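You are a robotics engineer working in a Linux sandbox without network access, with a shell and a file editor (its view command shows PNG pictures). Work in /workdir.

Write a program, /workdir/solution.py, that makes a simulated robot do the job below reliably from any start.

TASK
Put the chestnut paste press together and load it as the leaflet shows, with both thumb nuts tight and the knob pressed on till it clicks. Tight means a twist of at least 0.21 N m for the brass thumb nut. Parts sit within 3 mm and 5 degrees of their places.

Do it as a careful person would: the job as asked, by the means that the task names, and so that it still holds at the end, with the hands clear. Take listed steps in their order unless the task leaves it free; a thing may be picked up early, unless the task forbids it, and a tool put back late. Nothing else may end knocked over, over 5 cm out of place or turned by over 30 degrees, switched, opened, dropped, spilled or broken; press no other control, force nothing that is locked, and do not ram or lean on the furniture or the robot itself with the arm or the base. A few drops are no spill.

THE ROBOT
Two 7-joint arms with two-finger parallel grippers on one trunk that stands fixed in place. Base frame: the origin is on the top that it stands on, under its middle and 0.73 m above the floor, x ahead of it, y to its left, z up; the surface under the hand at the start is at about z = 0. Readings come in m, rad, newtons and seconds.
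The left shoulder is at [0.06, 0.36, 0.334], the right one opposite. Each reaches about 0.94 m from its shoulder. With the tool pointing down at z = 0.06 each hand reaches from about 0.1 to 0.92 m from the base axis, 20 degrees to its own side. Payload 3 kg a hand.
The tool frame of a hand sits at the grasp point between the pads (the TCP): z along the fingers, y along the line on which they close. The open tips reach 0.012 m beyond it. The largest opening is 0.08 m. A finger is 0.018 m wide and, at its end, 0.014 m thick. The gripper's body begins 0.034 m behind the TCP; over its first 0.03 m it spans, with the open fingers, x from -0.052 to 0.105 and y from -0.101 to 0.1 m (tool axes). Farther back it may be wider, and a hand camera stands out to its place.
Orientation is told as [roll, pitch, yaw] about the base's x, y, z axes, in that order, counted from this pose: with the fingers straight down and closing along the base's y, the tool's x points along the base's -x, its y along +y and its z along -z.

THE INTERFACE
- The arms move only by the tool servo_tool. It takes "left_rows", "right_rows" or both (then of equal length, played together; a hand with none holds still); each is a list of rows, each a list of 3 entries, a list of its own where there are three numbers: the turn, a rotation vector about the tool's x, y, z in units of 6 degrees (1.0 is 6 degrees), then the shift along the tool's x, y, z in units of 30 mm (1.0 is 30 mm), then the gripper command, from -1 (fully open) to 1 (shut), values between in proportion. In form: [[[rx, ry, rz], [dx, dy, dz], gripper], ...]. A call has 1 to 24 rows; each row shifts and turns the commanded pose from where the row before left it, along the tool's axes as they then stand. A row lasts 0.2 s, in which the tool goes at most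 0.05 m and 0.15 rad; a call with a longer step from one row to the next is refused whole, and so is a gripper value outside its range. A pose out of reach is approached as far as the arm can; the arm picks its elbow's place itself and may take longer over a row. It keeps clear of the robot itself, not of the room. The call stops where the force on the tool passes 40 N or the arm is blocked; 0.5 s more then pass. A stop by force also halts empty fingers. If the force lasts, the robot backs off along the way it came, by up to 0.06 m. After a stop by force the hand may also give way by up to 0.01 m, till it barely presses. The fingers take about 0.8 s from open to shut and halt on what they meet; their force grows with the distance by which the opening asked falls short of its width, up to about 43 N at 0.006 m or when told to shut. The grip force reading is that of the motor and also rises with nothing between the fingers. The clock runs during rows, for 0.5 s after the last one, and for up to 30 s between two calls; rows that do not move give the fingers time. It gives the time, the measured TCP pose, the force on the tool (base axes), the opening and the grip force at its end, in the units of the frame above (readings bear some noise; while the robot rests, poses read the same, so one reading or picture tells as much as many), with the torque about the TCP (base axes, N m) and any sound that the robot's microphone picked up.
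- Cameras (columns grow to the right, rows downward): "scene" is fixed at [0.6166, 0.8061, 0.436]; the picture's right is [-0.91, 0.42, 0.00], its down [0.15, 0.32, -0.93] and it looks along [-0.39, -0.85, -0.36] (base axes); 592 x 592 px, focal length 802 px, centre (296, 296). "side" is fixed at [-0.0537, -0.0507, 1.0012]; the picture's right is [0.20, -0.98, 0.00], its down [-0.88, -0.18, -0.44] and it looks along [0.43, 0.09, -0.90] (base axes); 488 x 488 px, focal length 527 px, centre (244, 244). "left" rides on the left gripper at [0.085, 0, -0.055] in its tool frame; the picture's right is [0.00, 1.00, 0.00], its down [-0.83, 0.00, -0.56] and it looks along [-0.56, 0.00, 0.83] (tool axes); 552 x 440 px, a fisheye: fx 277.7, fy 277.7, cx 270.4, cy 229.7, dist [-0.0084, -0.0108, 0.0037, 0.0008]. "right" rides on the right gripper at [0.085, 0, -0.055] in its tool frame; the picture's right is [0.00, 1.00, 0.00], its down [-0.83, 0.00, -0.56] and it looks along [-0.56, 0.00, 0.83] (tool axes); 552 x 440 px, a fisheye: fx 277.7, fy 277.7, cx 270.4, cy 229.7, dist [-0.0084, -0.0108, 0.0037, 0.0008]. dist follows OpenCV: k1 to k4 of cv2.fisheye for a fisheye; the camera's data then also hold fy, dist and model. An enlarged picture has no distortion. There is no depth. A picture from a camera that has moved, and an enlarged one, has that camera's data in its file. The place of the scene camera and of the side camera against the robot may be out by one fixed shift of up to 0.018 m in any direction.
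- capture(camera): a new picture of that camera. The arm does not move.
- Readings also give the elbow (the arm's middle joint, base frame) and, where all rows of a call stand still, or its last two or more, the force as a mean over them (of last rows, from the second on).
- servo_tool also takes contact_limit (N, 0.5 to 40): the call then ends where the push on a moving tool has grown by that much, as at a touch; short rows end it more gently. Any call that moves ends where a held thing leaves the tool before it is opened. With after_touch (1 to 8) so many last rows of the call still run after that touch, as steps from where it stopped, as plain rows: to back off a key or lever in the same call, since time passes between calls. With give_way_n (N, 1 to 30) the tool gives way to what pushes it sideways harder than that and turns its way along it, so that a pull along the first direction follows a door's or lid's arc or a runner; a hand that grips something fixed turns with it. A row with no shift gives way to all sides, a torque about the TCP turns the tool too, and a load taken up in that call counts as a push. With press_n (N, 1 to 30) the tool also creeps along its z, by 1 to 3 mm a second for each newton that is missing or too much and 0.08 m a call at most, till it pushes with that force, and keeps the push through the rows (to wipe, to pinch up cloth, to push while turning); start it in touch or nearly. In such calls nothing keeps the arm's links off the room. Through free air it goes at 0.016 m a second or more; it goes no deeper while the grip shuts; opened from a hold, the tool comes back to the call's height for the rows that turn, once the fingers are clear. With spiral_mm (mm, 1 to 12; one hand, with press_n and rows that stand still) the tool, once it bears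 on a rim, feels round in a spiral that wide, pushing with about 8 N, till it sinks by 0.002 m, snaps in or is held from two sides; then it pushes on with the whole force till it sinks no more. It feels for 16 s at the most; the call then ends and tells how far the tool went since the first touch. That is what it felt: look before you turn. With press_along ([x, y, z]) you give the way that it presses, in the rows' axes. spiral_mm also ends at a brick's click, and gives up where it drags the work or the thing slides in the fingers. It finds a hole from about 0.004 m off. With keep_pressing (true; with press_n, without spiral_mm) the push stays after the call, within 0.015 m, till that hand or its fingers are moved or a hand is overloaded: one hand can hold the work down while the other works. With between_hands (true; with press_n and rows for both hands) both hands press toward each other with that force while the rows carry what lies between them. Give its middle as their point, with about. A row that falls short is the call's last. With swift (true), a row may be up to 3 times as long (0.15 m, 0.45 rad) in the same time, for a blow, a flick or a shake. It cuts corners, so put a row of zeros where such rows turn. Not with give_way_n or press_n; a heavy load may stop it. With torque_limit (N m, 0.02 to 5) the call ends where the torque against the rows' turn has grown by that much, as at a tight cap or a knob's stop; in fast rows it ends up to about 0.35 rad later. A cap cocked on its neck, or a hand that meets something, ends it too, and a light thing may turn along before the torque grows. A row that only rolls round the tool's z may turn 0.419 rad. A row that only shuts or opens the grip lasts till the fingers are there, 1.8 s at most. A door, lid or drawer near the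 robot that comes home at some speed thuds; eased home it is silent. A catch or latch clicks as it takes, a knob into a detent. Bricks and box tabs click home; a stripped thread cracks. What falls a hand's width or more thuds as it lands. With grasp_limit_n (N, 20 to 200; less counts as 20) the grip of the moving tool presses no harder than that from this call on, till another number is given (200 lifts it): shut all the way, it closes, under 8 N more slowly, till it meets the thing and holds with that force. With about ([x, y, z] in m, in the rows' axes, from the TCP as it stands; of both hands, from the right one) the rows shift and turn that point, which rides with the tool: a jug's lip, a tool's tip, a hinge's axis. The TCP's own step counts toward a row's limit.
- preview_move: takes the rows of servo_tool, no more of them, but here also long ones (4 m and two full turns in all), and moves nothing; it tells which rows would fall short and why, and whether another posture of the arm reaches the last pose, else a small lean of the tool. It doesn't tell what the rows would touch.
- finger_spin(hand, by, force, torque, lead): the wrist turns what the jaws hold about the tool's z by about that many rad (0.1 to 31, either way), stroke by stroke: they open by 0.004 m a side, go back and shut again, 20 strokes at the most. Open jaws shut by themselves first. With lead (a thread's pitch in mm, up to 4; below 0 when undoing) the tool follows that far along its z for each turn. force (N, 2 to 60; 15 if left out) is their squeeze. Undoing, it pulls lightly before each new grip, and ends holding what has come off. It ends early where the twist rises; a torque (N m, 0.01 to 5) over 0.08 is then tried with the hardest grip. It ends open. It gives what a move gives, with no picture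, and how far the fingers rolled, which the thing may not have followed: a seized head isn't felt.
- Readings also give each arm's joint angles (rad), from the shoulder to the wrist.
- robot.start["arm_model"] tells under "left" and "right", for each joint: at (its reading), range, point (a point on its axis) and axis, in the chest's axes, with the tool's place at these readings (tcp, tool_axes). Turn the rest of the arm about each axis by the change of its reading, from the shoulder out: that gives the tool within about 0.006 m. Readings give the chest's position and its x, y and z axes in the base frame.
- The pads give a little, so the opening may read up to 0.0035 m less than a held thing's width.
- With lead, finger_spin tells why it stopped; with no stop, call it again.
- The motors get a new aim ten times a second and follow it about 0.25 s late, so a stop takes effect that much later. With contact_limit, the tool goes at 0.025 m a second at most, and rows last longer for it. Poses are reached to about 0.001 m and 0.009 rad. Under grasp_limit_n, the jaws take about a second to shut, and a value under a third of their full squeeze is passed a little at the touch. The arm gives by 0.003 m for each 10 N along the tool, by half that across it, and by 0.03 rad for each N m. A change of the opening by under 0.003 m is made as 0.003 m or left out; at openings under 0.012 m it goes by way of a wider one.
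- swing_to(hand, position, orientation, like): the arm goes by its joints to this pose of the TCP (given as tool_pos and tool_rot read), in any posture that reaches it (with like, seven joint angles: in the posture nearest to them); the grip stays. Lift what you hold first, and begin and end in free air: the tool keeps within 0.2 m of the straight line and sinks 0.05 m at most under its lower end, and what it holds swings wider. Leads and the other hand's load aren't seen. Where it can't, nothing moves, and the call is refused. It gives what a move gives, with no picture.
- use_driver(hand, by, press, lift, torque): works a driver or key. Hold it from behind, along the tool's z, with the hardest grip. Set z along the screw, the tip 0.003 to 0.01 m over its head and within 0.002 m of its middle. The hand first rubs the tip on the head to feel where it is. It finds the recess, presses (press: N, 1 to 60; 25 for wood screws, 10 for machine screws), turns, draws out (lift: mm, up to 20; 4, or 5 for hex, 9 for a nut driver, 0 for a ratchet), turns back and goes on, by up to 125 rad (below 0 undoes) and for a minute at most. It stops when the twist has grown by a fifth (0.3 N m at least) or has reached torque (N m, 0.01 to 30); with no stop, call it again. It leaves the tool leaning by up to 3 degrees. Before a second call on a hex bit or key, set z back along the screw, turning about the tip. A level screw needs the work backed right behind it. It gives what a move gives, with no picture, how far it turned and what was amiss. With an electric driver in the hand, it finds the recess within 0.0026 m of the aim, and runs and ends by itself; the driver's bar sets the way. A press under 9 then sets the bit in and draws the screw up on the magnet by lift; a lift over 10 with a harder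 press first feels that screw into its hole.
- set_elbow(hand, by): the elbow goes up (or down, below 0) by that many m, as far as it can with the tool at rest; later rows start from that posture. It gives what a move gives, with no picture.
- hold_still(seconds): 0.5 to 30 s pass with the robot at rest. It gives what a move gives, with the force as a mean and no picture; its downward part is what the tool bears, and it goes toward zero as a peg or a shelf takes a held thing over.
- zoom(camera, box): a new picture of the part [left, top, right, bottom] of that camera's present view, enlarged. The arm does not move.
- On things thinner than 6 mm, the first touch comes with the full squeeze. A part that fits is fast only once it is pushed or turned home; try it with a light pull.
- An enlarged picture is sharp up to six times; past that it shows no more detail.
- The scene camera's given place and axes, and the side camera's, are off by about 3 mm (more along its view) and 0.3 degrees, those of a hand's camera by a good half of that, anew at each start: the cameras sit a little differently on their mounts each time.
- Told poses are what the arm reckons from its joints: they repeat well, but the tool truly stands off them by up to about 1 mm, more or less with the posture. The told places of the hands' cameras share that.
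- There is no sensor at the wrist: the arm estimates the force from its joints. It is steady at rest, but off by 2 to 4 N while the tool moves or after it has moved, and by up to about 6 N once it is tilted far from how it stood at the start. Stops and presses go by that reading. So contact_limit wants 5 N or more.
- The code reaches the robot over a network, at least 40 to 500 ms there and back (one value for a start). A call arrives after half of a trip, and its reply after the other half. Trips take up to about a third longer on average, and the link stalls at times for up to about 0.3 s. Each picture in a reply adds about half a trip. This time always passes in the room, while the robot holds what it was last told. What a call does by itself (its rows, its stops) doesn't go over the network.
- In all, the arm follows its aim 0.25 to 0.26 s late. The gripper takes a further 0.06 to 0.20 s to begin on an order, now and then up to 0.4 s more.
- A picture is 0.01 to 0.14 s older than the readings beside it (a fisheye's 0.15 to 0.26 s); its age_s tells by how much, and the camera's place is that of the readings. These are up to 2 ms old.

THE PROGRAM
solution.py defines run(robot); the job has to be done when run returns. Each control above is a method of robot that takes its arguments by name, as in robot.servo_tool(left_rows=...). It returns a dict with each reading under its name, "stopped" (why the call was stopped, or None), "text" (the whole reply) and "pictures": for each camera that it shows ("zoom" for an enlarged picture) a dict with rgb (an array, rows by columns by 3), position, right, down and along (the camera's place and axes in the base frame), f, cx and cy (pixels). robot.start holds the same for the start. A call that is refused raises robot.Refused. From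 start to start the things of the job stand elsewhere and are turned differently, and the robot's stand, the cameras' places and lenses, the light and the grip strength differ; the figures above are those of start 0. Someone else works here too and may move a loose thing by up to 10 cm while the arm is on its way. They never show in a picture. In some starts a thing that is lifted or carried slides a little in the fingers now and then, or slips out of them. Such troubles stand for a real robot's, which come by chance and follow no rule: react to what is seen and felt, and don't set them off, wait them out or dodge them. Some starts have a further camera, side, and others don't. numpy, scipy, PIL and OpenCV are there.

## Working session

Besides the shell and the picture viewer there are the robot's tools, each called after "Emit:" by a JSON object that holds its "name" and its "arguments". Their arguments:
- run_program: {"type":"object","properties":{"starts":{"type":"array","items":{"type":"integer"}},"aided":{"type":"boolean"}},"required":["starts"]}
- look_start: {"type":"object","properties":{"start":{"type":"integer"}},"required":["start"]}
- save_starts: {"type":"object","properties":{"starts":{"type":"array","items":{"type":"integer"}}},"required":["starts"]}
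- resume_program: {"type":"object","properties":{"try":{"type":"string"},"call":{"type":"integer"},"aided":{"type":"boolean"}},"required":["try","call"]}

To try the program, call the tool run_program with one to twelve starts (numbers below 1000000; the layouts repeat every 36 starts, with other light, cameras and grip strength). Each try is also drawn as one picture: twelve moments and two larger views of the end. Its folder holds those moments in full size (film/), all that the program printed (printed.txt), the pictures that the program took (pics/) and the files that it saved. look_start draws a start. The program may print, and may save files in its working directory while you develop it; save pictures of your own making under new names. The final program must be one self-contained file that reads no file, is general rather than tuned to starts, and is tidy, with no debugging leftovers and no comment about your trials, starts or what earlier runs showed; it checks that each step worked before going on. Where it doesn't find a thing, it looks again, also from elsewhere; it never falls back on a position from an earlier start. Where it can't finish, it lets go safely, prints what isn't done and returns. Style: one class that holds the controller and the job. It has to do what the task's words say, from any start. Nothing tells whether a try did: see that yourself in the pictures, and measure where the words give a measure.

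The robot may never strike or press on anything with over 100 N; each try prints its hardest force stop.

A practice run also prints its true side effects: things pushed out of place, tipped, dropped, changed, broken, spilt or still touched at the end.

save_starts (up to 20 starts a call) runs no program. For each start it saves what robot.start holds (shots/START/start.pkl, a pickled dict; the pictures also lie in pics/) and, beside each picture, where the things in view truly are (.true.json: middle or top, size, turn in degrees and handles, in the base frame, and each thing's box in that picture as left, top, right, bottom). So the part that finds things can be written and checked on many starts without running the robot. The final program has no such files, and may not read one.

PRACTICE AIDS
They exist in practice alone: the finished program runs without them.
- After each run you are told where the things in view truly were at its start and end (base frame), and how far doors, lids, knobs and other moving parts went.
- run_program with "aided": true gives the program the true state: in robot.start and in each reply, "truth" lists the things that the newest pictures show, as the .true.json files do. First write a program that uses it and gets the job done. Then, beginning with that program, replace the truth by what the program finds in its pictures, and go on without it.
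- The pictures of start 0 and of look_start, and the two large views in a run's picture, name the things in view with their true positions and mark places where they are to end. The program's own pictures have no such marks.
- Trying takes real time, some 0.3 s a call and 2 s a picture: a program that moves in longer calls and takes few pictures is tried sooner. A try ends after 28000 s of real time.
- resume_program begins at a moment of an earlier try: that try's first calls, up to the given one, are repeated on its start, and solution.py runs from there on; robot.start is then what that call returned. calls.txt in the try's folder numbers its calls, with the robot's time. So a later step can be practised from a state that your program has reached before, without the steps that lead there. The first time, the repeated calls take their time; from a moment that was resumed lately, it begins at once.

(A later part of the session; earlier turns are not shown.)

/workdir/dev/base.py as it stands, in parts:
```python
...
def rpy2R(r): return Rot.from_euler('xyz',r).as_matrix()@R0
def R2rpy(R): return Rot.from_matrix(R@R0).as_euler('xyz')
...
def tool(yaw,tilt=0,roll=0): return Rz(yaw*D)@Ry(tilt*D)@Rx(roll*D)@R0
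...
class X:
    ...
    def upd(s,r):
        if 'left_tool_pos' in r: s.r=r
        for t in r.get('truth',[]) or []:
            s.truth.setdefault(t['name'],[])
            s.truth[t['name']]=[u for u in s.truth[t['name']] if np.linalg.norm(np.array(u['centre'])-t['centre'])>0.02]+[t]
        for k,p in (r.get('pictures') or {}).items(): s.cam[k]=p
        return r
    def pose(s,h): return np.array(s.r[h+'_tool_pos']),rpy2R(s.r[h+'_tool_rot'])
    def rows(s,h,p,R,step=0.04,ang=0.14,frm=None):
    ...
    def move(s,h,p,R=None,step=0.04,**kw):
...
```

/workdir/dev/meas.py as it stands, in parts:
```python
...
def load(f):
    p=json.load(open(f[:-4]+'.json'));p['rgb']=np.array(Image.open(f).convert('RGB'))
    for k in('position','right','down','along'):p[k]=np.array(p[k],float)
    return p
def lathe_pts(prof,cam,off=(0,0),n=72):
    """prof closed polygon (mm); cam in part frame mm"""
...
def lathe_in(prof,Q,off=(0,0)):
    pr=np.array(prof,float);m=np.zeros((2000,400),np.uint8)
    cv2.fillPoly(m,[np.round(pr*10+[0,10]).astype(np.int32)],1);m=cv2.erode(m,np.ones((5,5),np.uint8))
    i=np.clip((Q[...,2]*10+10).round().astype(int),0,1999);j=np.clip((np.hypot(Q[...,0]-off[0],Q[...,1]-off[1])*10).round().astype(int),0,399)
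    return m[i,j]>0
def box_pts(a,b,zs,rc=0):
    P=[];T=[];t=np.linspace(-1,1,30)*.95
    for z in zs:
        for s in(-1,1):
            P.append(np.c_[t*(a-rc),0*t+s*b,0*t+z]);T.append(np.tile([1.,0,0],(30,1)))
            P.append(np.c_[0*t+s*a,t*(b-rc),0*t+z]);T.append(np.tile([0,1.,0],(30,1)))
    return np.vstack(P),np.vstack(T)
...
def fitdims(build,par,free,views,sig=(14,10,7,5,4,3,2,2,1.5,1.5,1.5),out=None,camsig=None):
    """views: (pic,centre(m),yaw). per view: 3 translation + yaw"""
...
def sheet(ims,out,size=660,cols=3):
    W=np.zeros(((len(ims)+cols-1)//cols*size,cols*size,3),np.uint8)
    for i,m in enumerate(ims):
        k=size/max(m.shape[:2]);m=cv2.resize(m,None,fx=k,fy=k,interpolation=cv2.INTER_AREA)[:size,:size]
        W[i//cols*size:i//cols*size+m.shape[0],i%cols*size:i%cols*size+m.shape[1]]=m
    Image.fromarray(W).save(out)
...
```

View /workdir/pics/a.png

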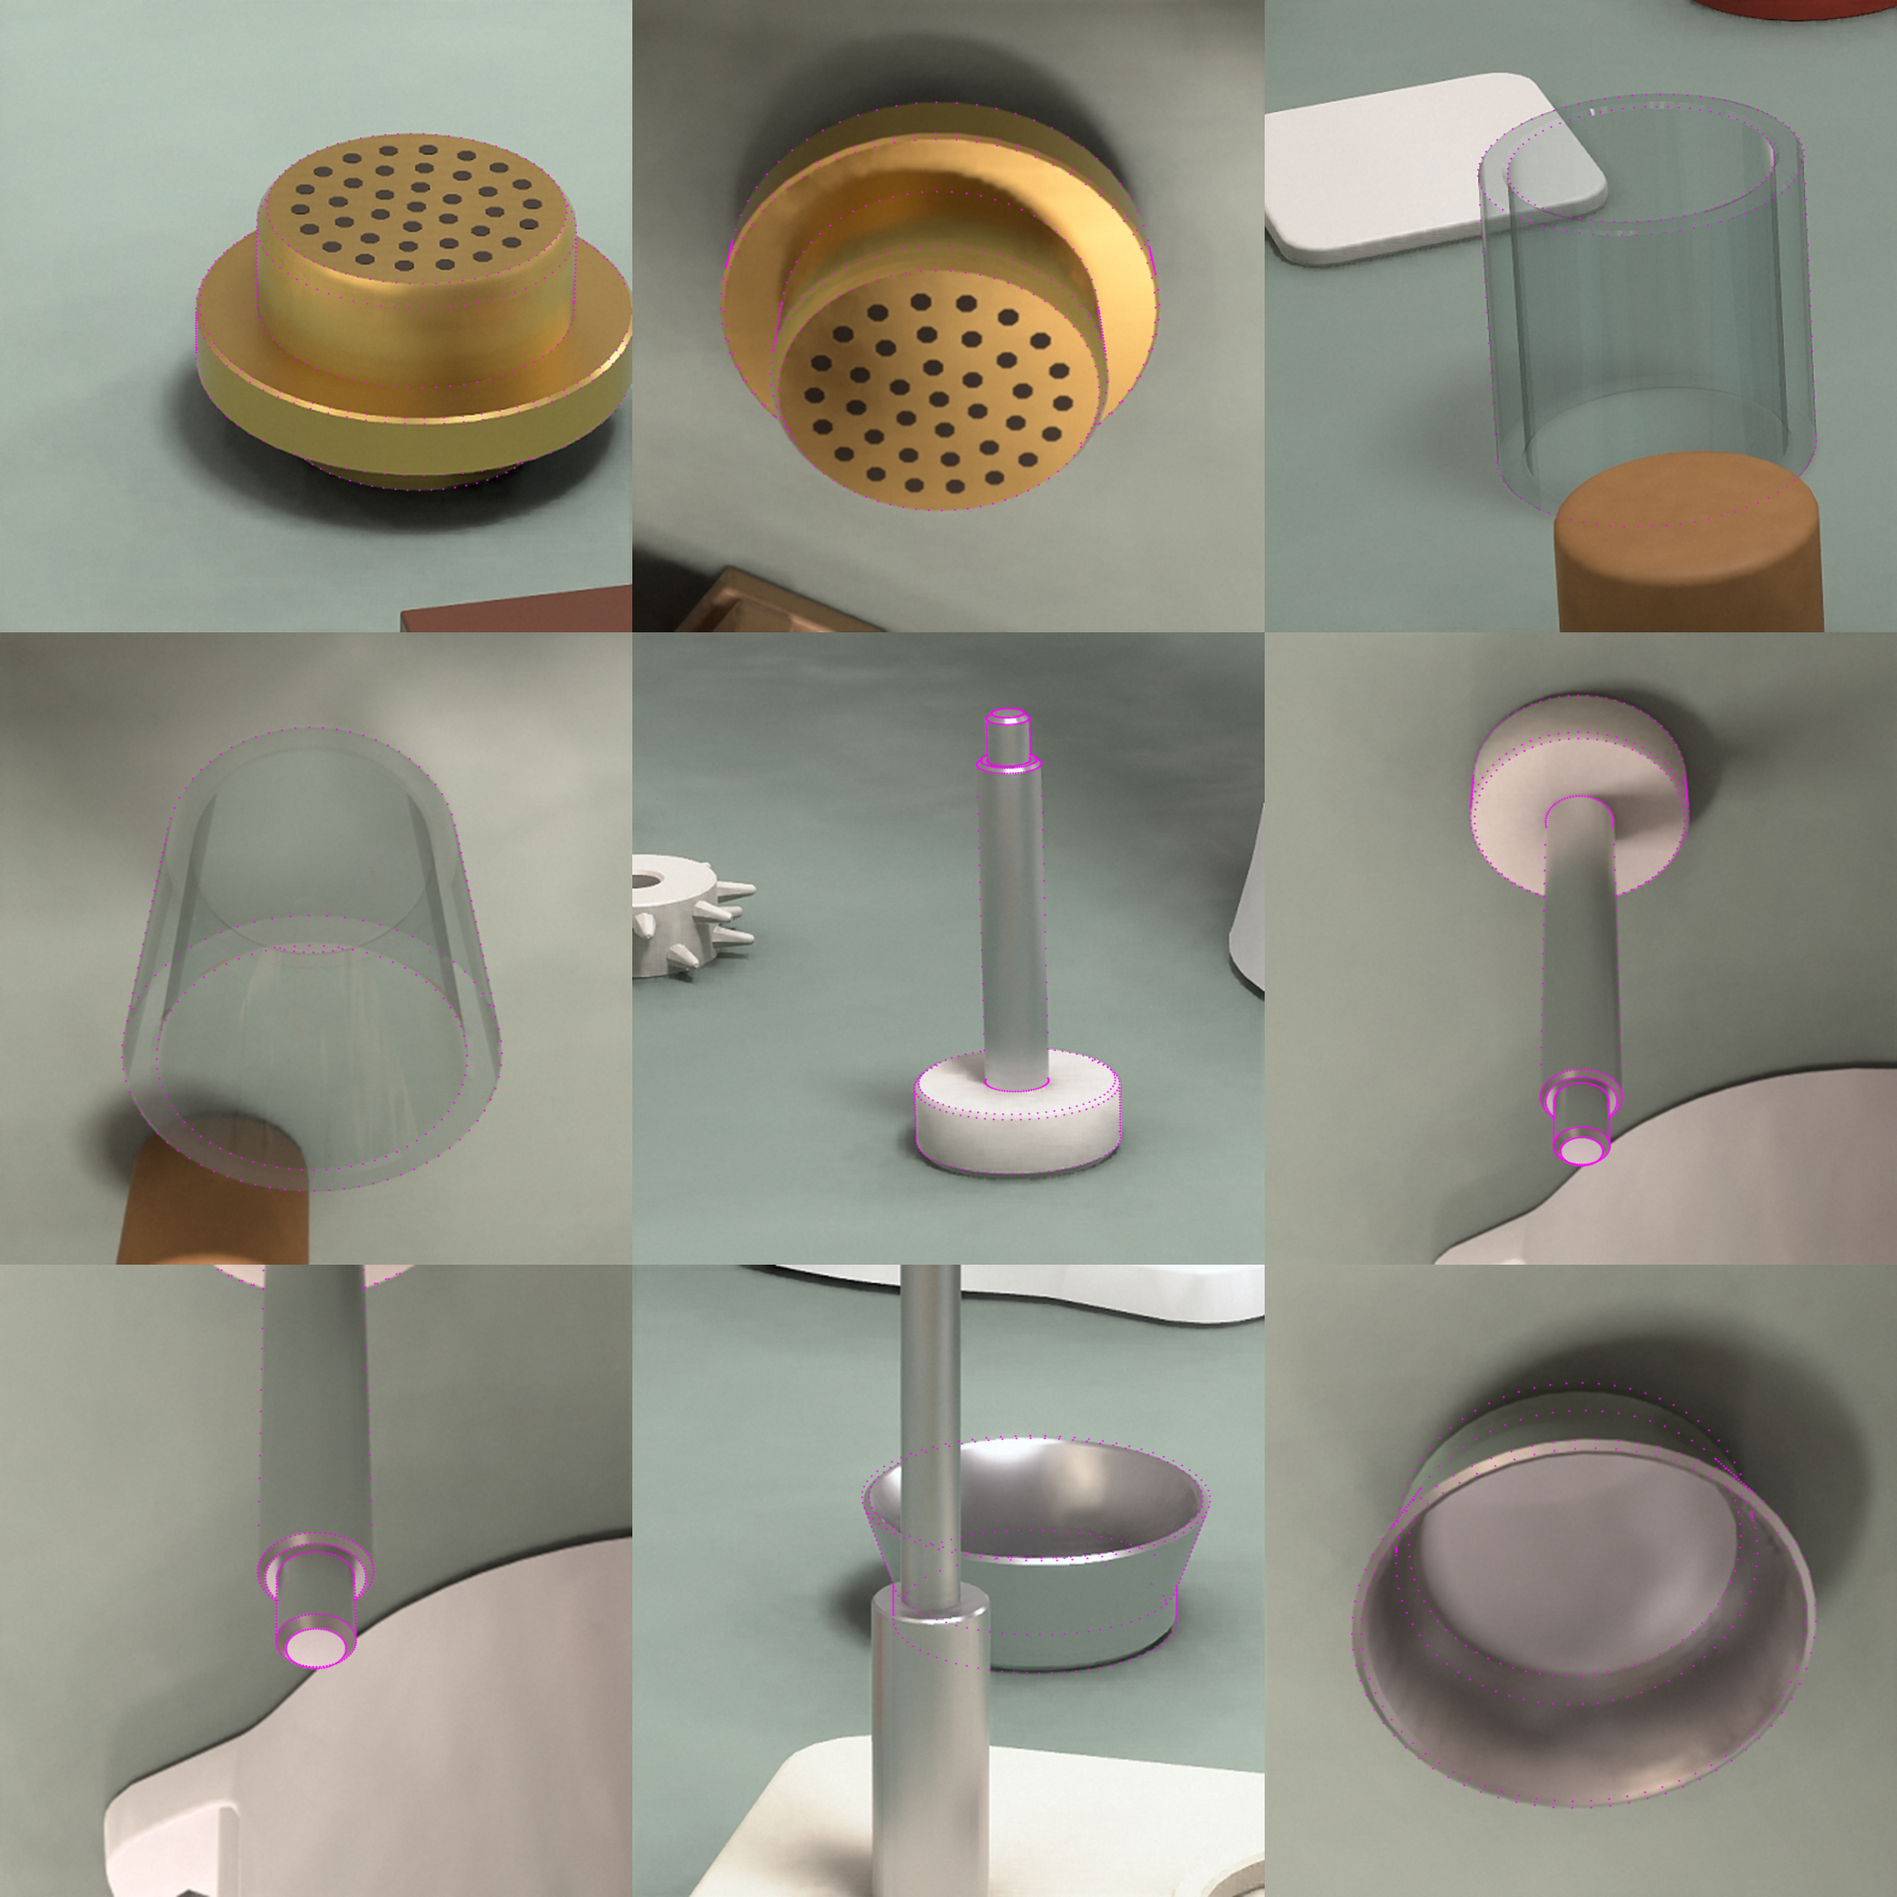

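View /workdir/pics/b.png

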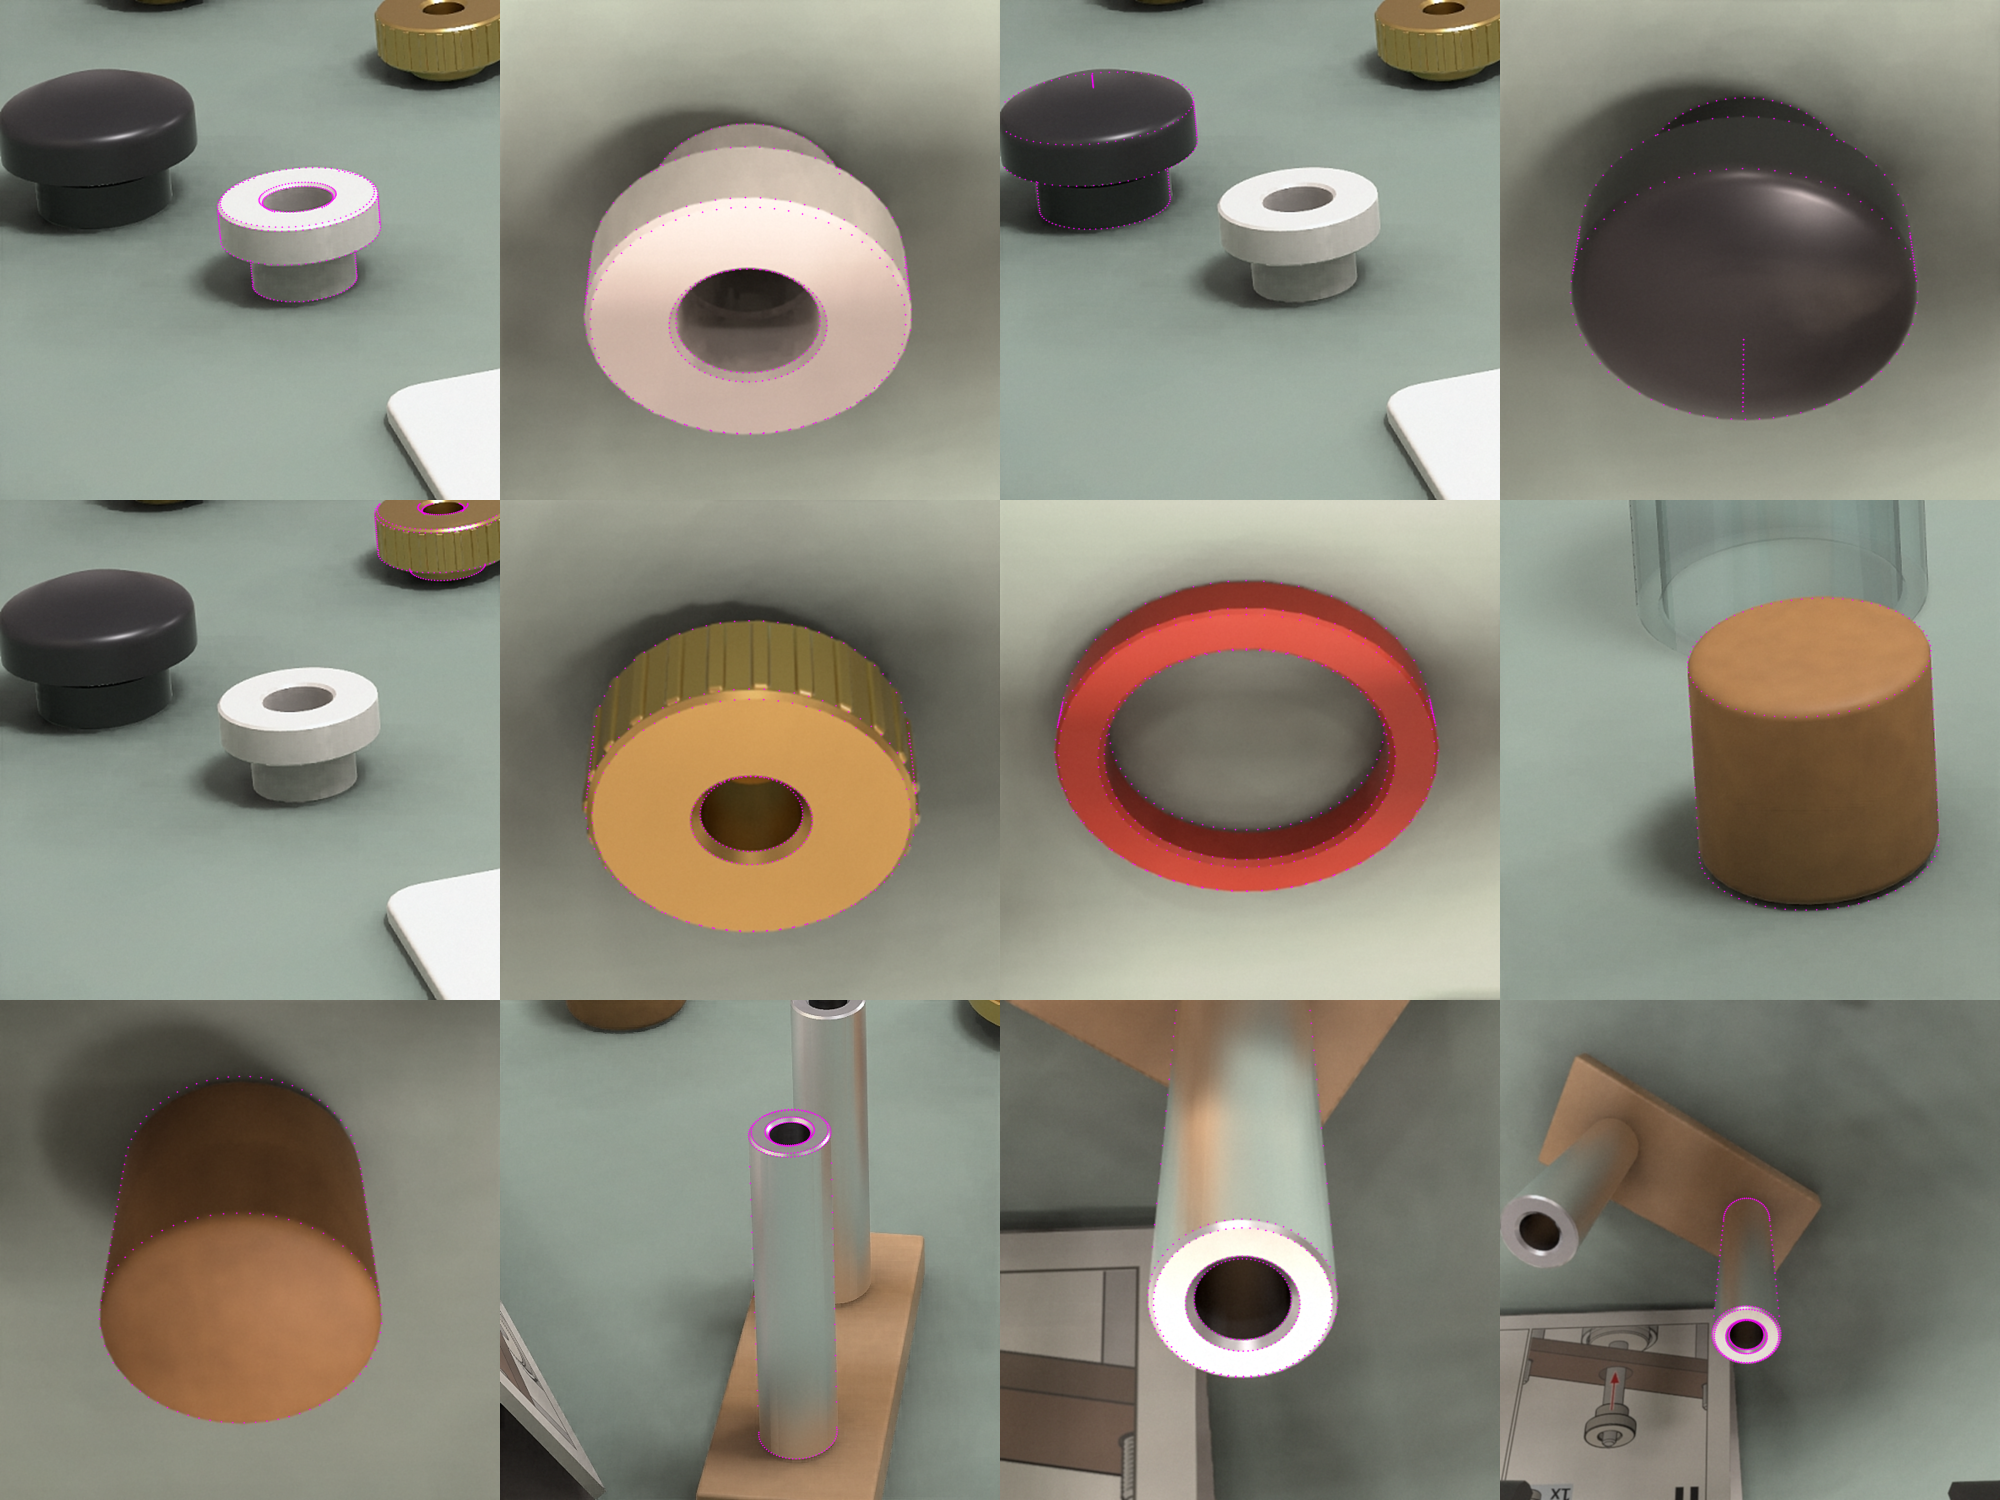

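```bash
cd /workdir/dev; cat > m2.py <<'EOF'
from meas import *
a=lambda n:load(f'/workdir/runs/005_start0/pics/{n:03d}_zoom.png')
ims=[]
def base(p,cam):
    p=type('P',(),p)
    post=[(0,p.t),(p.rs,p.t),(p.rs,p.zs-.6),(p.rs-.6,p.zs),(p.rp,p.zs),(p.rp,p.zt),(p.rp,p.h-1.2),(p.rp-1.2,p.h),(0,p.h)]
    ring=[(p.ri,p.t),(p.ro,p.t),(p.ro,p.zr),(p.ri,p.zr)]
    parts=[lathe_pts(post,cam,(p.d,0),36),lathe_pts(post,cam,(-p.d,0),36),lathe_pts(ring,cam),box_pts(p.a,p.b,[p.t-.4,.4],12)]
    ins=lambda Q:lathe_in(post,Q,(p.d,0))|lathe_in(post,Q,(-p.d,0))|lathe_in(ring,Q)|((abs(Q[...,0])<p.a-.2)&(abs(Q[...,1])<p.b-.2)&(Q[...,2]<p.t-.6))
    return np.vstack([q[0] for q in parts]),np.vstack([q[1] for q in parts]),ins
par=dict(t=12,rs=7.5,zs=56,rp=4,zt=160,h=178,ri=23,ro=27,zr=17,d=62,a=95,b=55)
r,im=fitdims(base,par,[k for k in par if k not in('h',)],[(a(n),[.181,.006,0],140) for n in(12,14,36)]);ims+=im
def plate(p,cam):
    p=type('P',(),p)
    hs=[(p.d,p.r),(-p.d,p.r),(0,p.rc)]
    parts=[lathe_pts([(r,p.t),(r,0)],cam,(x,0),48) for x,r in hs]+[box_pts(p.a,p.b,[0,p.t])]
    def ins(Q):
        m=(abs(Q[...,0])<p.a-.2)&(abs(Q[...,1])<p.b-.2)&(Q[...,2]<p.t-.2)&(Q[...,2]>.2)
        for x,r in hs:m&=np.hypot(Q[...,0]-x,Q[...,1])>r+.2
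        return m
    return np.vstack([q[0] for q in parts]),np.vstack([q[1] for q in parts]),ins
par=dict(d=62,r=4.8,rc=17,t=8,a=78,b=28)
r,im=fitdims(plate,par,[k for k in par if k!='a'],[(a(n),[.269,.281,.015],-13) for n in(10,11,57)]);ims+=im[2:]
par=dict(d=62,r=4.8,rc=10.5,t=10,a=78,b=17)
r,im=fitdims(plate,par,[k for k in par if k!='a'],[(a(n),[.289,.365,.015],-13) for n in(10,11,59)]);ims+=im[1:]
sheet(ims,'/workdir/pics/a.png',520)
EOF
python3 m2.py
```

```text
{'t': 14.97, 'rs': 8.11, 'zs': 59.92, 'rp': 4.09, 'zt': 162.34, 'ri': 24.2, 'ro': 27.63, 'zr': 19.07, 'd': 63.12, 'a': 96.4, 'b': 55.53} 
    [[-14.62, 1.06, 3.13, 0.39], [-13.84, 2.51, 3.46, -0.53], [0.07, 2.28, 1.06, 0.05]]
{'d': 62.2, 'r': 4.77, 'rc': 18.5, 't': 7.6, 'b': 27.92} 
    [[-6.35, 14.34, 6.84, -0.36], [-6.33, 14.39, 6.91, -0.35], [-1.57, 2.84, 0.41, -0.48]]
{'d': 62.19, 'r': 4.84, 'rc': 10.62, 't': 9.66, 'b': 17.02} 
    [[-7.08, 12.32, 5.2, -0.4], [-6.22, 13.76, 6.55, -0.41], [-1.46, 2.61, 0.77, -0.5]]
```

View /workdir/pics/a.png

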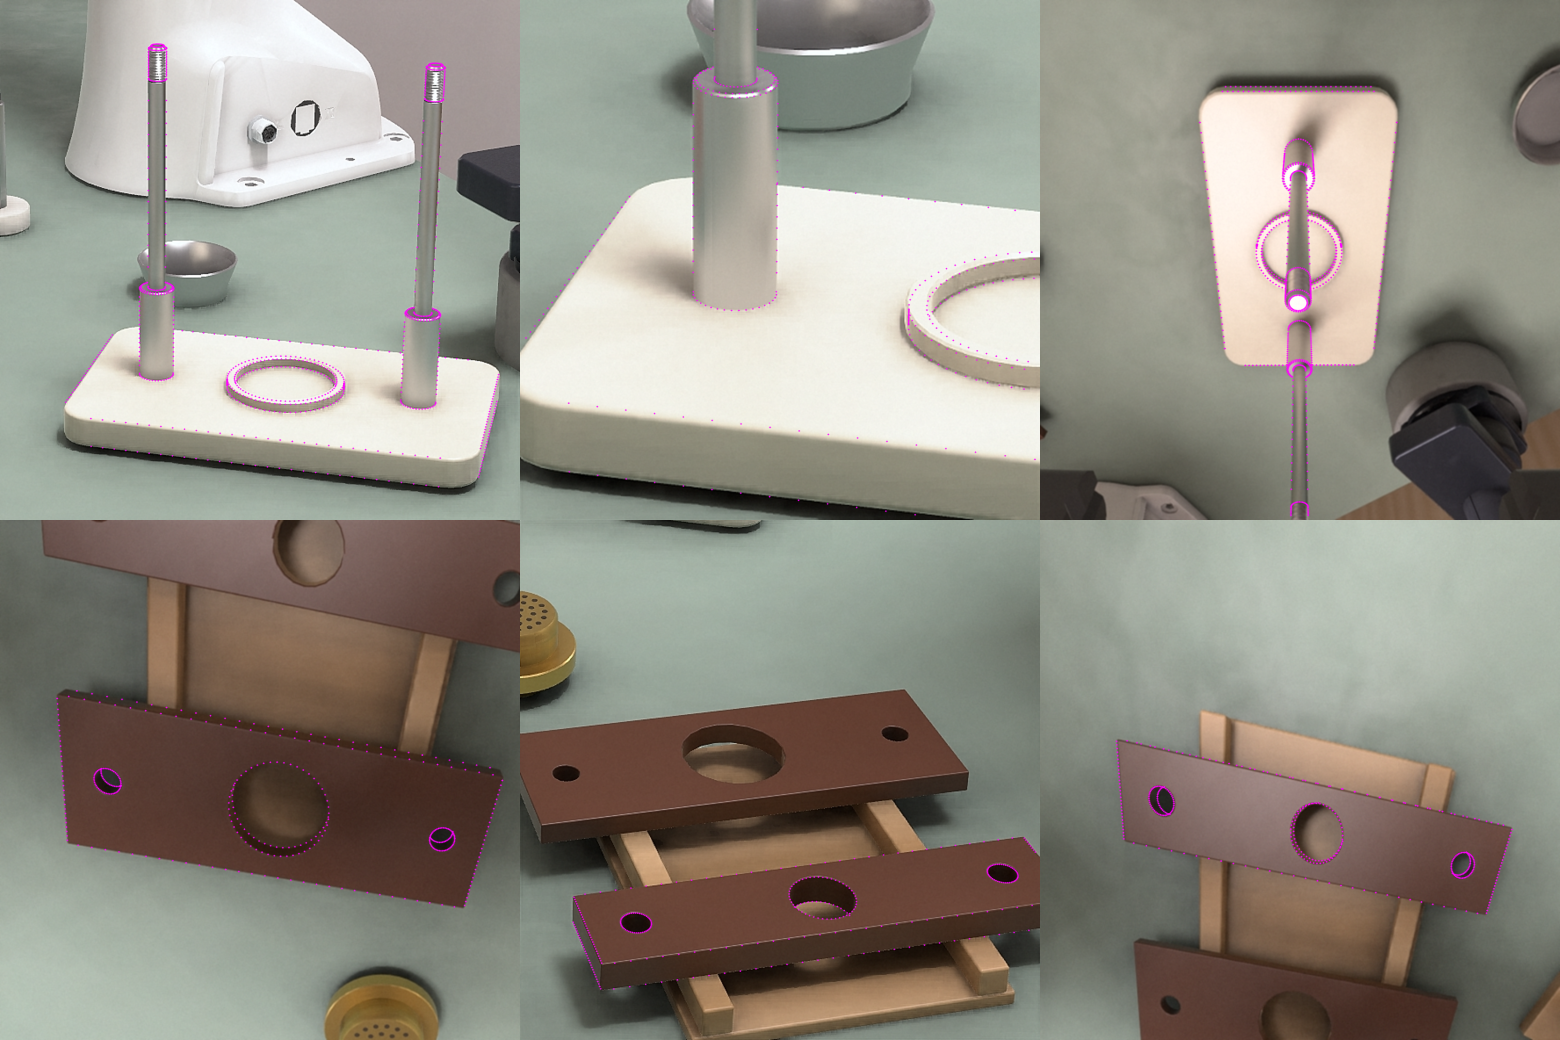

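```bash
cd /workdir/dev; cat > kin.py <<'EOF'
LOW=np.array([-2.862,-1.728,-2.862,0.105,-2.862,-0.576,-3.648]);HIGH=np.array([2.862,1.728,2.862,3.037,2.862,3.124,2.077])
SIDE={'left':-1,'right':1}
def unit(v): return v/np.linalg.norm(v,axis=-1,keepdims=True)
def rot(ax,a):
    a=np.asarray(a);c,s=np.cos(a),np.sin(a);M=np.zeros(a.shape+(3,3));i,j=(ax+1)%3,(ax+2)%3
    M[...,ax,ax]=1;M[...,i,i]=M[...,j,j]=c;M[...,j,i]=s;M[...,i,j]=-s
    return M
def fk(h,q):
    q=np.asarray(q,float);s=SIDE[h];S=np.array([.06,-.36*s,.334])+np.zeros(q.shape[:-1]+(3,))
    R3=rot(2,s*q[...,0])@rot(1,q[...,1])@rot(2,s*q[...,2]);E=S+R3@[.0825,0,.316]
    R4=R3@rot(1,q[...,3]);W=E+R4@[-.0825,0,.384]
    R6=R4@rot(2,s*q[...,4])@rot(1,q[...,5]);P=W+R6@[-.088,0,.207]
    return P,R6@rot(2,s*q[...,6]),(S,R3,E,R4,W,R6)
def ang(a,b,n): return np.arctan2((np.cross(a,b)*n).sum(-1),(a*b).sum(-1))
def ik(h,p,R,q7=None):
    s=SIDE[h];S=np.array([.06,-.36*s,.334])
    if q7 is None:q7=np.linspace(LOW[6],HIGH[6],96)
    R6=R@rot(2,-s*q7);v=p-R6@[-.088,0,.207]-S;d=np.linalg.norm(v,axis=-1)
    l1,l2=np.hypot(.0825,.316),np.hypot(.0825,.384);a1,a2=np.arctan2(.0825,.316),np.arctan2(.0825,.384)
    with np.errstate(invalid='ignore'):
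        q4=np.arccos((d*d-l1*l1-l2*l2)/(2*l1*l2))+a1+a2
        w=rot(1,-q4)@[.0825,0,.316]+[-.0825,0,.384]
        v6=np.einsum('nij,ni->nj',R6,v);b=np.arctan2(-v6[:,0],v6[:,2]);c=np.arccos(w[:,2]/np.hypot(v6[:,0],v6[:,2]))
    out=[]
    for q6 in(b+c,b-c):
        R5=R6@rot(1,-q6);v5=np.einsum('nij,ni->nj',R5,v)
        q5=-np.arctan2(v5[:,1]*w[:,0],v5[:,0]*w[:,0]);R3=R5@rot(2,-q5)@rot(1,-q4)
        for k in(1,-1):
            q=np.c_[s*np.arctan2(k*R3[:,1,2],k*R3[:,0,2]),k*np.arccos(np.clip(R3[:,2,2],-1,1)),s*np.arctan2(k*R3[:,2,1],-k*R3[:,2,0]),q4,s*q5,(q6-LOW[5])%(2*np.pi)+LOW[5],q7]
            out.append(q)
    q=np.vstack(out)
    return q[((q>=LOW)&(q<=HIGH)).all(1)]
EOF
cat > t1.py <<'EOF'
exec(open('base.py').read());exec(open('kin.py').read())
np.set_printoptions(precision=3,suppress=True,linewidth=150)
for name,cam,p,r in pickle.load(open('../runs/005_start0/views.pkl','rb'))[12:]:
    q=np.array(r[cam+'_joint angles']);P,R,f=fk(cam,q);Rm=rpy2R(r[cam+'_tool_rot'])
    Q=ik(cam,np.array(r[cam+'_tool_pos']),Rm,q[6:7])
    print(name,cam,q,(P-r[cam+'_tool_pos'])*1000,Rot.from_matrix(R@Rm.T).as_rotvec(),np.abs(Q-q).max(1).min(),len(Q))
EOF
python3 t1.py
```

```text
clear barrel right [ 0.653  0.304  0.168  2.384 -0.117  0.457 -0.648] [0.009 1.051 0.688] [ 0.001 -0.001  0.002] 0.0021572949302913758 1
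chestnut paste roll right [ 0.717  0.476  0.18   2.121 -0.141  0.557 -0.567] [-0.396  0.128 -0.216] [-0.001 -0.    -0.001] 0.005439849688140819 1
perforated die right [ 0.853  0.476  0.26   2.142 -0.227  0.55  -0.639] [-0.055 -0.353  0.003] [-0.001  0.001 -0.001] 0.001439147037086863 1
base right [ 0.867 -0.463  0.237  2.735  0.14   0.869 -1.461] [0.127 0.359 0.294] [-0.     0.001 -0.002] 0.002702311515618061 1
post right [ 0.859 -0.332  0.258  2.8    0.138  0.667 -1.443] [ 0.4   -0.261  0.121] [ 0.001  0.001 -0.   ] 0.0075699614258235015 1
cup right [-0.066 -1.723  1.477  3.033  1.485  1.731 -2.864] [-0.107 -0.28  -0.286] [-0.001  0.001  0.   ] 0.00357273735096042 1
piston right [-0.606 -1.203  1.122  3.033  1.086  1.248 -3.643] [-0.23   0.051 -0.226] [0. 0. 0.] 0.0010446388230628267 2
piston right [-0.606 -1.203  1.122  3.033  1.086  1.248 -3.643] [-0.23   0.051 -0.226] [0. 0. 0.] 0.0010446388230628267 2
shelf left [ 1.117 -1.326 -1.089  3.032 -1.066  1.379 -0.604] [0.084 0.216 0.101] [ 0.    -0.     0.001] 0.0012408246281732094 2
bar left [ 1.117 -1.325 -1.089  3.032 -1.065  1.381 -0.604] [-0.249  0.386 -0.339] [ 0.     0.    -0.001] 0.004494168538410337 2
sleeve left [ 1.424 -0.529 -1.454  2.681 -0.85   0.726  0.686] [-0.174  0.408 -0.081] [-0.001 -0.001  0.001] 0.002524769641896407 2
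sleeve left [ 1.424 -0.529 -1.454  2.681 -0.85   0.726  0.686] [-0.174  0.408 -0.081] [-0.001 -0.001  0.001] 0.002524769641896407 2
```

```bash
cd /workdir/dev; cat > t2.py <<'EOF'
exec(open('base.py').read());exec(open('kin.py').read())
np.set_printoptions(precision=2,suppress=True,linewidth=170)
for z in(.015,.15,.25):
  for r in (.14,.18,.22,.26,.3,.78,.81):
    p=np.array([.06+r,-.36,z]);Q=ik('right',p,tool(45),np.linspace(-3.648,2.077,400))
    m=np.minimum(Q-LOW,HIGH-Q)[:,:6].min(1) if len(Q) else []
    if not len(Q): print(z,r,'none');continue
    Q=Q[m>.05];E=fk('right',Q)[2][2];W=fk('right',Q)[2][4]
    if not len(Q): print(z,r,'marginal');continue
    i=E[:,2].argmax();print(z,r,len(Q),'best elbow',Q[i],E[i]-[.06,-.36,0],'W',W[i]-[.06,-.36,0])
EOF
python3 t2.py; cd ..; cat > dev/e4.py <<'EOF'
def run(robot):
    x=X(robot);h='right'
    np.set_printoptions(precision=3,suppress=True,linewidth=170)
    x.move('left',[0.42,0.45,0.4],tool(0))
    x.move(h,[0.4,-0.25,0.2],tool(30))
    # fine steps
    p0,R=x.pose(h)
    def row(d,rv=(0,0,0),n=1,**kw):
        r=x.upd(robot.servo_tool(right_rows=[[list(np.array(rv)/(6*D)),list(R.T@d/30),-1]]*n,**kw));p,Q=x.pose(h)
        print(d,rv,n,'->',(p-p0)*1000,Rot.from_matrix(Q@R.T).as_rotvec()*1000,r[h+'_contact_force'],r['t'])
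    for i in range(3):row(np.zeros(3))
    row(np.zeros(3),n=10)
    for i in range(6):row(np.array([.3,0,0]))
    for i in range(6):row(np.array([-.3,0,0]))
    for i in range(4):row(np.array([0,1.,0]))
    for i in range(4):row(np.array([0,-1.,0]))
    for i in range(4):row(np.zeros(3),(.003,0,0))
    for i in range(4):row(np.zeros(3),(-.003,0,0))
    for i in range(3):row(np.array([0,0,-2.]),n=10)
    for i in range(3):row(np.array([0,0,2.]),n=10)
    r=robot.preview_move(right_rows=x.rows(h,np.array([.22,-.3,.1]),tool(30)));print(r)
    r=robot.preview_move(right_rows=x.rows(h,np.array([.42,-.3,.1]),tool(30)));print(r)
    for P in([.27,-.36,.16],[.2,-.26,.2],[.08,-.2,.2]):
      for yaw in(0,90):
        Q=ik(h,np.array(P),tool(yaw));m=np.minimum(Q-LOW,HIGH-Q).min(1);Q=Q[m>.08]
        if not len(Q): print(P,yaw,'none');continue
        q=Q[fk(h,Q)[2][2][:,2].argmax()]
        try:
            r=x.upd(robot.swing_to(hand=h,position=P,orientation=list(R2rpy(tool(yaw))),like=list(q)))
            print(P,yaw,q,'->',np.array(r[h+'_joint angles']),r[h+'_tool_pos'],r['t'],r['stopped'],r['text'].split('\n')[0],r['text'].split('\n')[-1])
            r=x.move(h,np.array(P)-[0,0,.05],tool(yaw));print('  ',np.array(r[h+'_joint angles']))
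            r=x.move(h,np.array(P),tool(yaw));print('  ',np.array(r[h+'_joint angles']))
        except robot.Refused as e: print(P,yaw,q,'refused',e)
EOF
cat dev/base.py dev/kin.py dev/e4.py > solution.py
```

```text
0.015 0.14 68 best elbow [ 0.6   0.3  -0.23  2.97  2.62  0.14 -3.03] [0.15 0.08 0.61] W [0.19 0.07 0.22]
0.015 0.18 192 best elbow [-0.66  0.31  0.26  2.91 -2.34  0.11  1.14] [ 0.15 -0.09  0.61] W [ 0.21 -0.08  0.22]
0.015 0.22 282 best elbow [-0.6   0.32  0.22  2.86 -2.07  0.08  0.89] [ 0.16 -0.09  0.61] W [ 0.23 -0.09  0.22]
0.015 0.26 504 best elbow [ 0.32  0.34 -0.54  2.98 -0.9  -0.22 -0.09] [0.18 0.01 0.61] W [ 0.19 -0.06  0.22]
0.015 0.3 450 best elbow [ 0.    0.29 -0.    2.95 -0.01 -0.11 -0.78] [ 0.17 -0.    0.61] W [ 0.21 -0.    0.22]
0.015 0.78 62 best elbow [-0.01  1.23  0.02  0.92 -0.02  0.99 -0.78] [ 0.33 -0.    0.36] W [ 0.69 -0.    0.22]
0.015 0.81 none
0.15 0.14 marginal
0.15 0.18 48 best elbow [-2.35  0.27  2.5   2.88  2.8  -0.5  -3.46] [ 0.02 -0.05  0.66] W [0.26 0.04 0.36]
0.15 0.22 28 best elbow [-2.03  0.19  2.15  2.76  2.81 -0.51 -3.5 ] [ 0.05 -0.04  0.65] W [0.3  0.04 0.36]
0.15 0.26 marginal
0.15 0.3 112 best elbow [-2.4   0.54  2.18  2.99 -0.78  0.64 -0.26] [-0.05 -0.13  0.63] W [ 0.22 -0.04  0.36]
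0.15 0.78 74 best elbow [-0.01  0.98  0.02  1.02 -0.02  1.14 -0.78] [ 0.31 -0.    0.44] W [ 0.69 -0.    0.36]
0.15 0.81 none
0.25 0.14 none
0.25 0.18 none
0.25 0.22 marginal
0.25 0.26 92 best elbow [-2.43  1.16  2.35  2.99 -0.75  1.27 -0.19] [-0.16 -0.22  0.51] W [ 0.19 -0.05  0.46]
0.25 0.3 234 best elbow [ 0.01 -0.7  -0.01  2.94 -0.01  0.91 -0.78] [-0.14 -0.    0.63] W [ 0.21 -0.    0.46]
0.25 0.78 78 best elbow [-0.01  0.9   0.02  0.9  -0.02  1.34 -0.78] [ 0.3  -0.    0.46] W [ 0.69 -0.    0.46]
0.25 0.81 none
```

Emit:
{"name": "run_program", "arguments": {"starts": [0], "aided": true}}

```text
start 0: the program ran to its end; ended at 62 s after 42 calls; force stops 0; side effects: none; picture: runs/006_start0/film.png
truly, at the start (base frame, m): press base middle [0.181, 0.006, 0.089], turned 140.0 degrees; catch cup middle [0.152, -0.158, 0.01], turned -56.0 degrees; barrel shelf middle [0.269, 0.281, 0.019], turned -13.0 degrees; perforated die middle [0.302, 0.167, 0.015], turned 177.0 degrees; red seal ring middle [0.314, -0.142, 0.004], turned -94.0 degrees; clear barrel middle [0.398, 0.026, 0.025], turned 164.0 degrees; chestnut paste roll middle [0.417, 0.106, 0.018], turned 11.0 degrees; piston middle [0.206, -0.3, 0.043], turned 98.0 degrees; long sleeve middle [0.446, 0.323, 0.053], turned -121.0 degrees; long sleeve middle [0.418, 0.275, 0.053], turned -121.0 degrees; top bar middle [0.289, 0.365, 0.02], turned -13.0 degrees; guide bush middle [0.433, -0.175, 0.009], turned 98.0 degrees; brass thumb nut middle [0.38, -0.273, 0.007], turned 87.0 degrees; brass thumb nut middle [0.425, -0.343, 0.007], turned -160.0 degrees; round knob middle [0.461, -0.23, 0.013], turned -99.0 degrees; press leaflet middle [0.595, 0.109, 0.133], turned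 -88.0 degrees
truly, at the end (base frame, m): press base middle [0.181, 0.006, 0.089], turned 140.0 degrees; catch cup middle [0.152, -0.158, 0.01], turned -56.0 degrees; barrel shelf middle [0.269, 0.281, 0.019], turned -13.0 degrees; perforated die middle [0.302, 0.167, 0.015], turned 177.0 degrees; red seal ring middle [0.314, -0.142, 0.004], turned -94.0 degrees; clear barrel middle [0.398, 0.026, 0.025], turned 164.0 degrees; chestnut paste roll middle [0.417, 0.106, 0.018], turned 11.0 degrees; piston middle [0.206, -0.3, 0.043], turned 98.0 degrees; long sleeve middle [0.446, 0.323, 0.053], turned -121.0 degrees; long sleeve middle [0.418, 0.275, 0.053], turned -121.0 degrees; top bar middle [0.289, 0.365, 0.02], turned -13.0 degrees; guide bush middle [0.433, -0.175, 0.009], turned 98.0 degrees; brass thumb nut middle [0.38, -0.273, 0.007], turned 87.0 degrees; brass thumb nut middle [0.425, -0.343, 0.007], turned -160.0 degrees; round knob middle [0.461, -0.23, 0.013], turned -99.0 degrees; paste board middle [0.406, -0.085, 0.002], turned -90.0 degrees
ach', 'every row is in reach': '', 'truth': [{'name': 'press base', 'centre': [0.181, 0.006, 0.089], 'size': [0.19, 0.11, 0.178], 'yaw': 140.0, 'tilt': 0, 'foot_top_z': [0.0, 0.178]}, {'name': 'catch cup', 'centre': [0.152, -0.158, 0.01], 'size': [0.054, 0.053, 0.021], 'yaw': -56.0, 'tilt': 0, 'foot_top_z': [0.0, 0.021]}, {'name': 'barrel shelf', 'centre': [0.269, 0.281, 0.019], 'size': [0.156, 0.056, 0.008], 'yaw': -13.0, 'tilt': 0, 'foot_top_z': [0.015, 0.023]}, {'name': 'perforated die', 'centre': [0.302, 0.167, 0.015], 'size': [0.054, 0.054, 0.03], 'yaw': 177.0, 'tilt': 0, 'foot_top_z': [0.0, 0.03]}, {'name': 'red seal ring', 'centre': [0.314, -0.142, 0.004], 'size': [0.054, 0.054, 0.007], 'yaw': -94.0, 'tilt':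 0, 'foot_top_z': [0.0, 0.007]}, {'name': 'clear barrel', 'centre': [0.398, 0.026, 0.025], 'size': [0.049, 0.049, 0.05], 'yaw': 164.0, 'tilt': 0, 'foot_top_z': [0.0, 0.05]}, {'name': 'chestnut paste roll', 'centre': [0.417, 0.106, 0.018], 'size': [0.037, 0.037, 0.035], 'yaw': 11.0, 'tilt': 0, 'foot_top_z': [0.0, 0.035]}, {'name': 'piston', 'centre': [0.206, -0.3, 0.043], 'size': [0.039, 0.039, 0.085], 'yaw': 98.0, 'tilt': 0, 'foot_top_z': [0.0, 0.085]}, {'name': 'long sleeve', 'centre': [0.446, 0.323, 0.053], 'size': [0.018, 0.018, 0.082], 'yaw': -121.0, 'tilt': 0, 'foot_top_z': [0.012, 0.094]}, {'name': 'long sleeve', 'centre': [0.418, 0.275, 0.053], 'size': [0.018, 0.018, 0.082], 'yaw': -121.0, 'tilt': 0, 'foot_top_z': [0.012, 0.094]}, {'name': 'top bar', 'centre': [0.289, 0.365, 0.02], 'size': [0.156, 0.034, 0.01], 'yaw': -13.0, 'tilt': 0, 'foot_top_z': [0.015, 0.025]}, {'name': 'guide bush', 'centre': [0.433, -0.175, 0.009], 'size': [0.03, 0.03, 0.018], 'yaw': 98.0, 'tilt': 0, 'foot_top_z': [0.0, 0.018]}, {'name': 'brass thumb nut', 'centre': [0.38, -0.273, 0.007], 'size': [0.028, 0.028, 0.014], 'yaw': 87.0, 'tilt': 0, 'foot_top_z': [0.0, 0.014]}, {'name': 'brass thumb nut', 'centre': [0.425, -0.343, 0.007], 'size': [0.028, 0.028, 0.014], 'yaw': -160.0, 'tilt': 0, 'foot_top_z': [0.0, 0.014]}, {'name': 'round knob', 'centre': [0.461, -0.23, 0.013], 'size': [0.038, 0.038, 0.025], 'yaw': -99.0, 'tilt': 0, 'foot_top_z': [0.0, 0.025]}, {'name': 'paste board', 'centre': [0.406, -0.085, 0.002], 'size': [0.056, 0.056, 0.004], 'yaw': -90.0, 'tilt': 0, 'foot_top_z': [0.0, 0.004]}], 'pictures': {}}
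[0.27, -0.36, 0.16] 0 none
[0.27, -0.36, 0.16] 90 none
[0.2, -0.26, 0.2] 0 none
[0.2, -0.26, 0.2] 90 none
[0.08, -0.2, 0.2] 0 none
[0.08, -0.2, 0.2] 90 none
```

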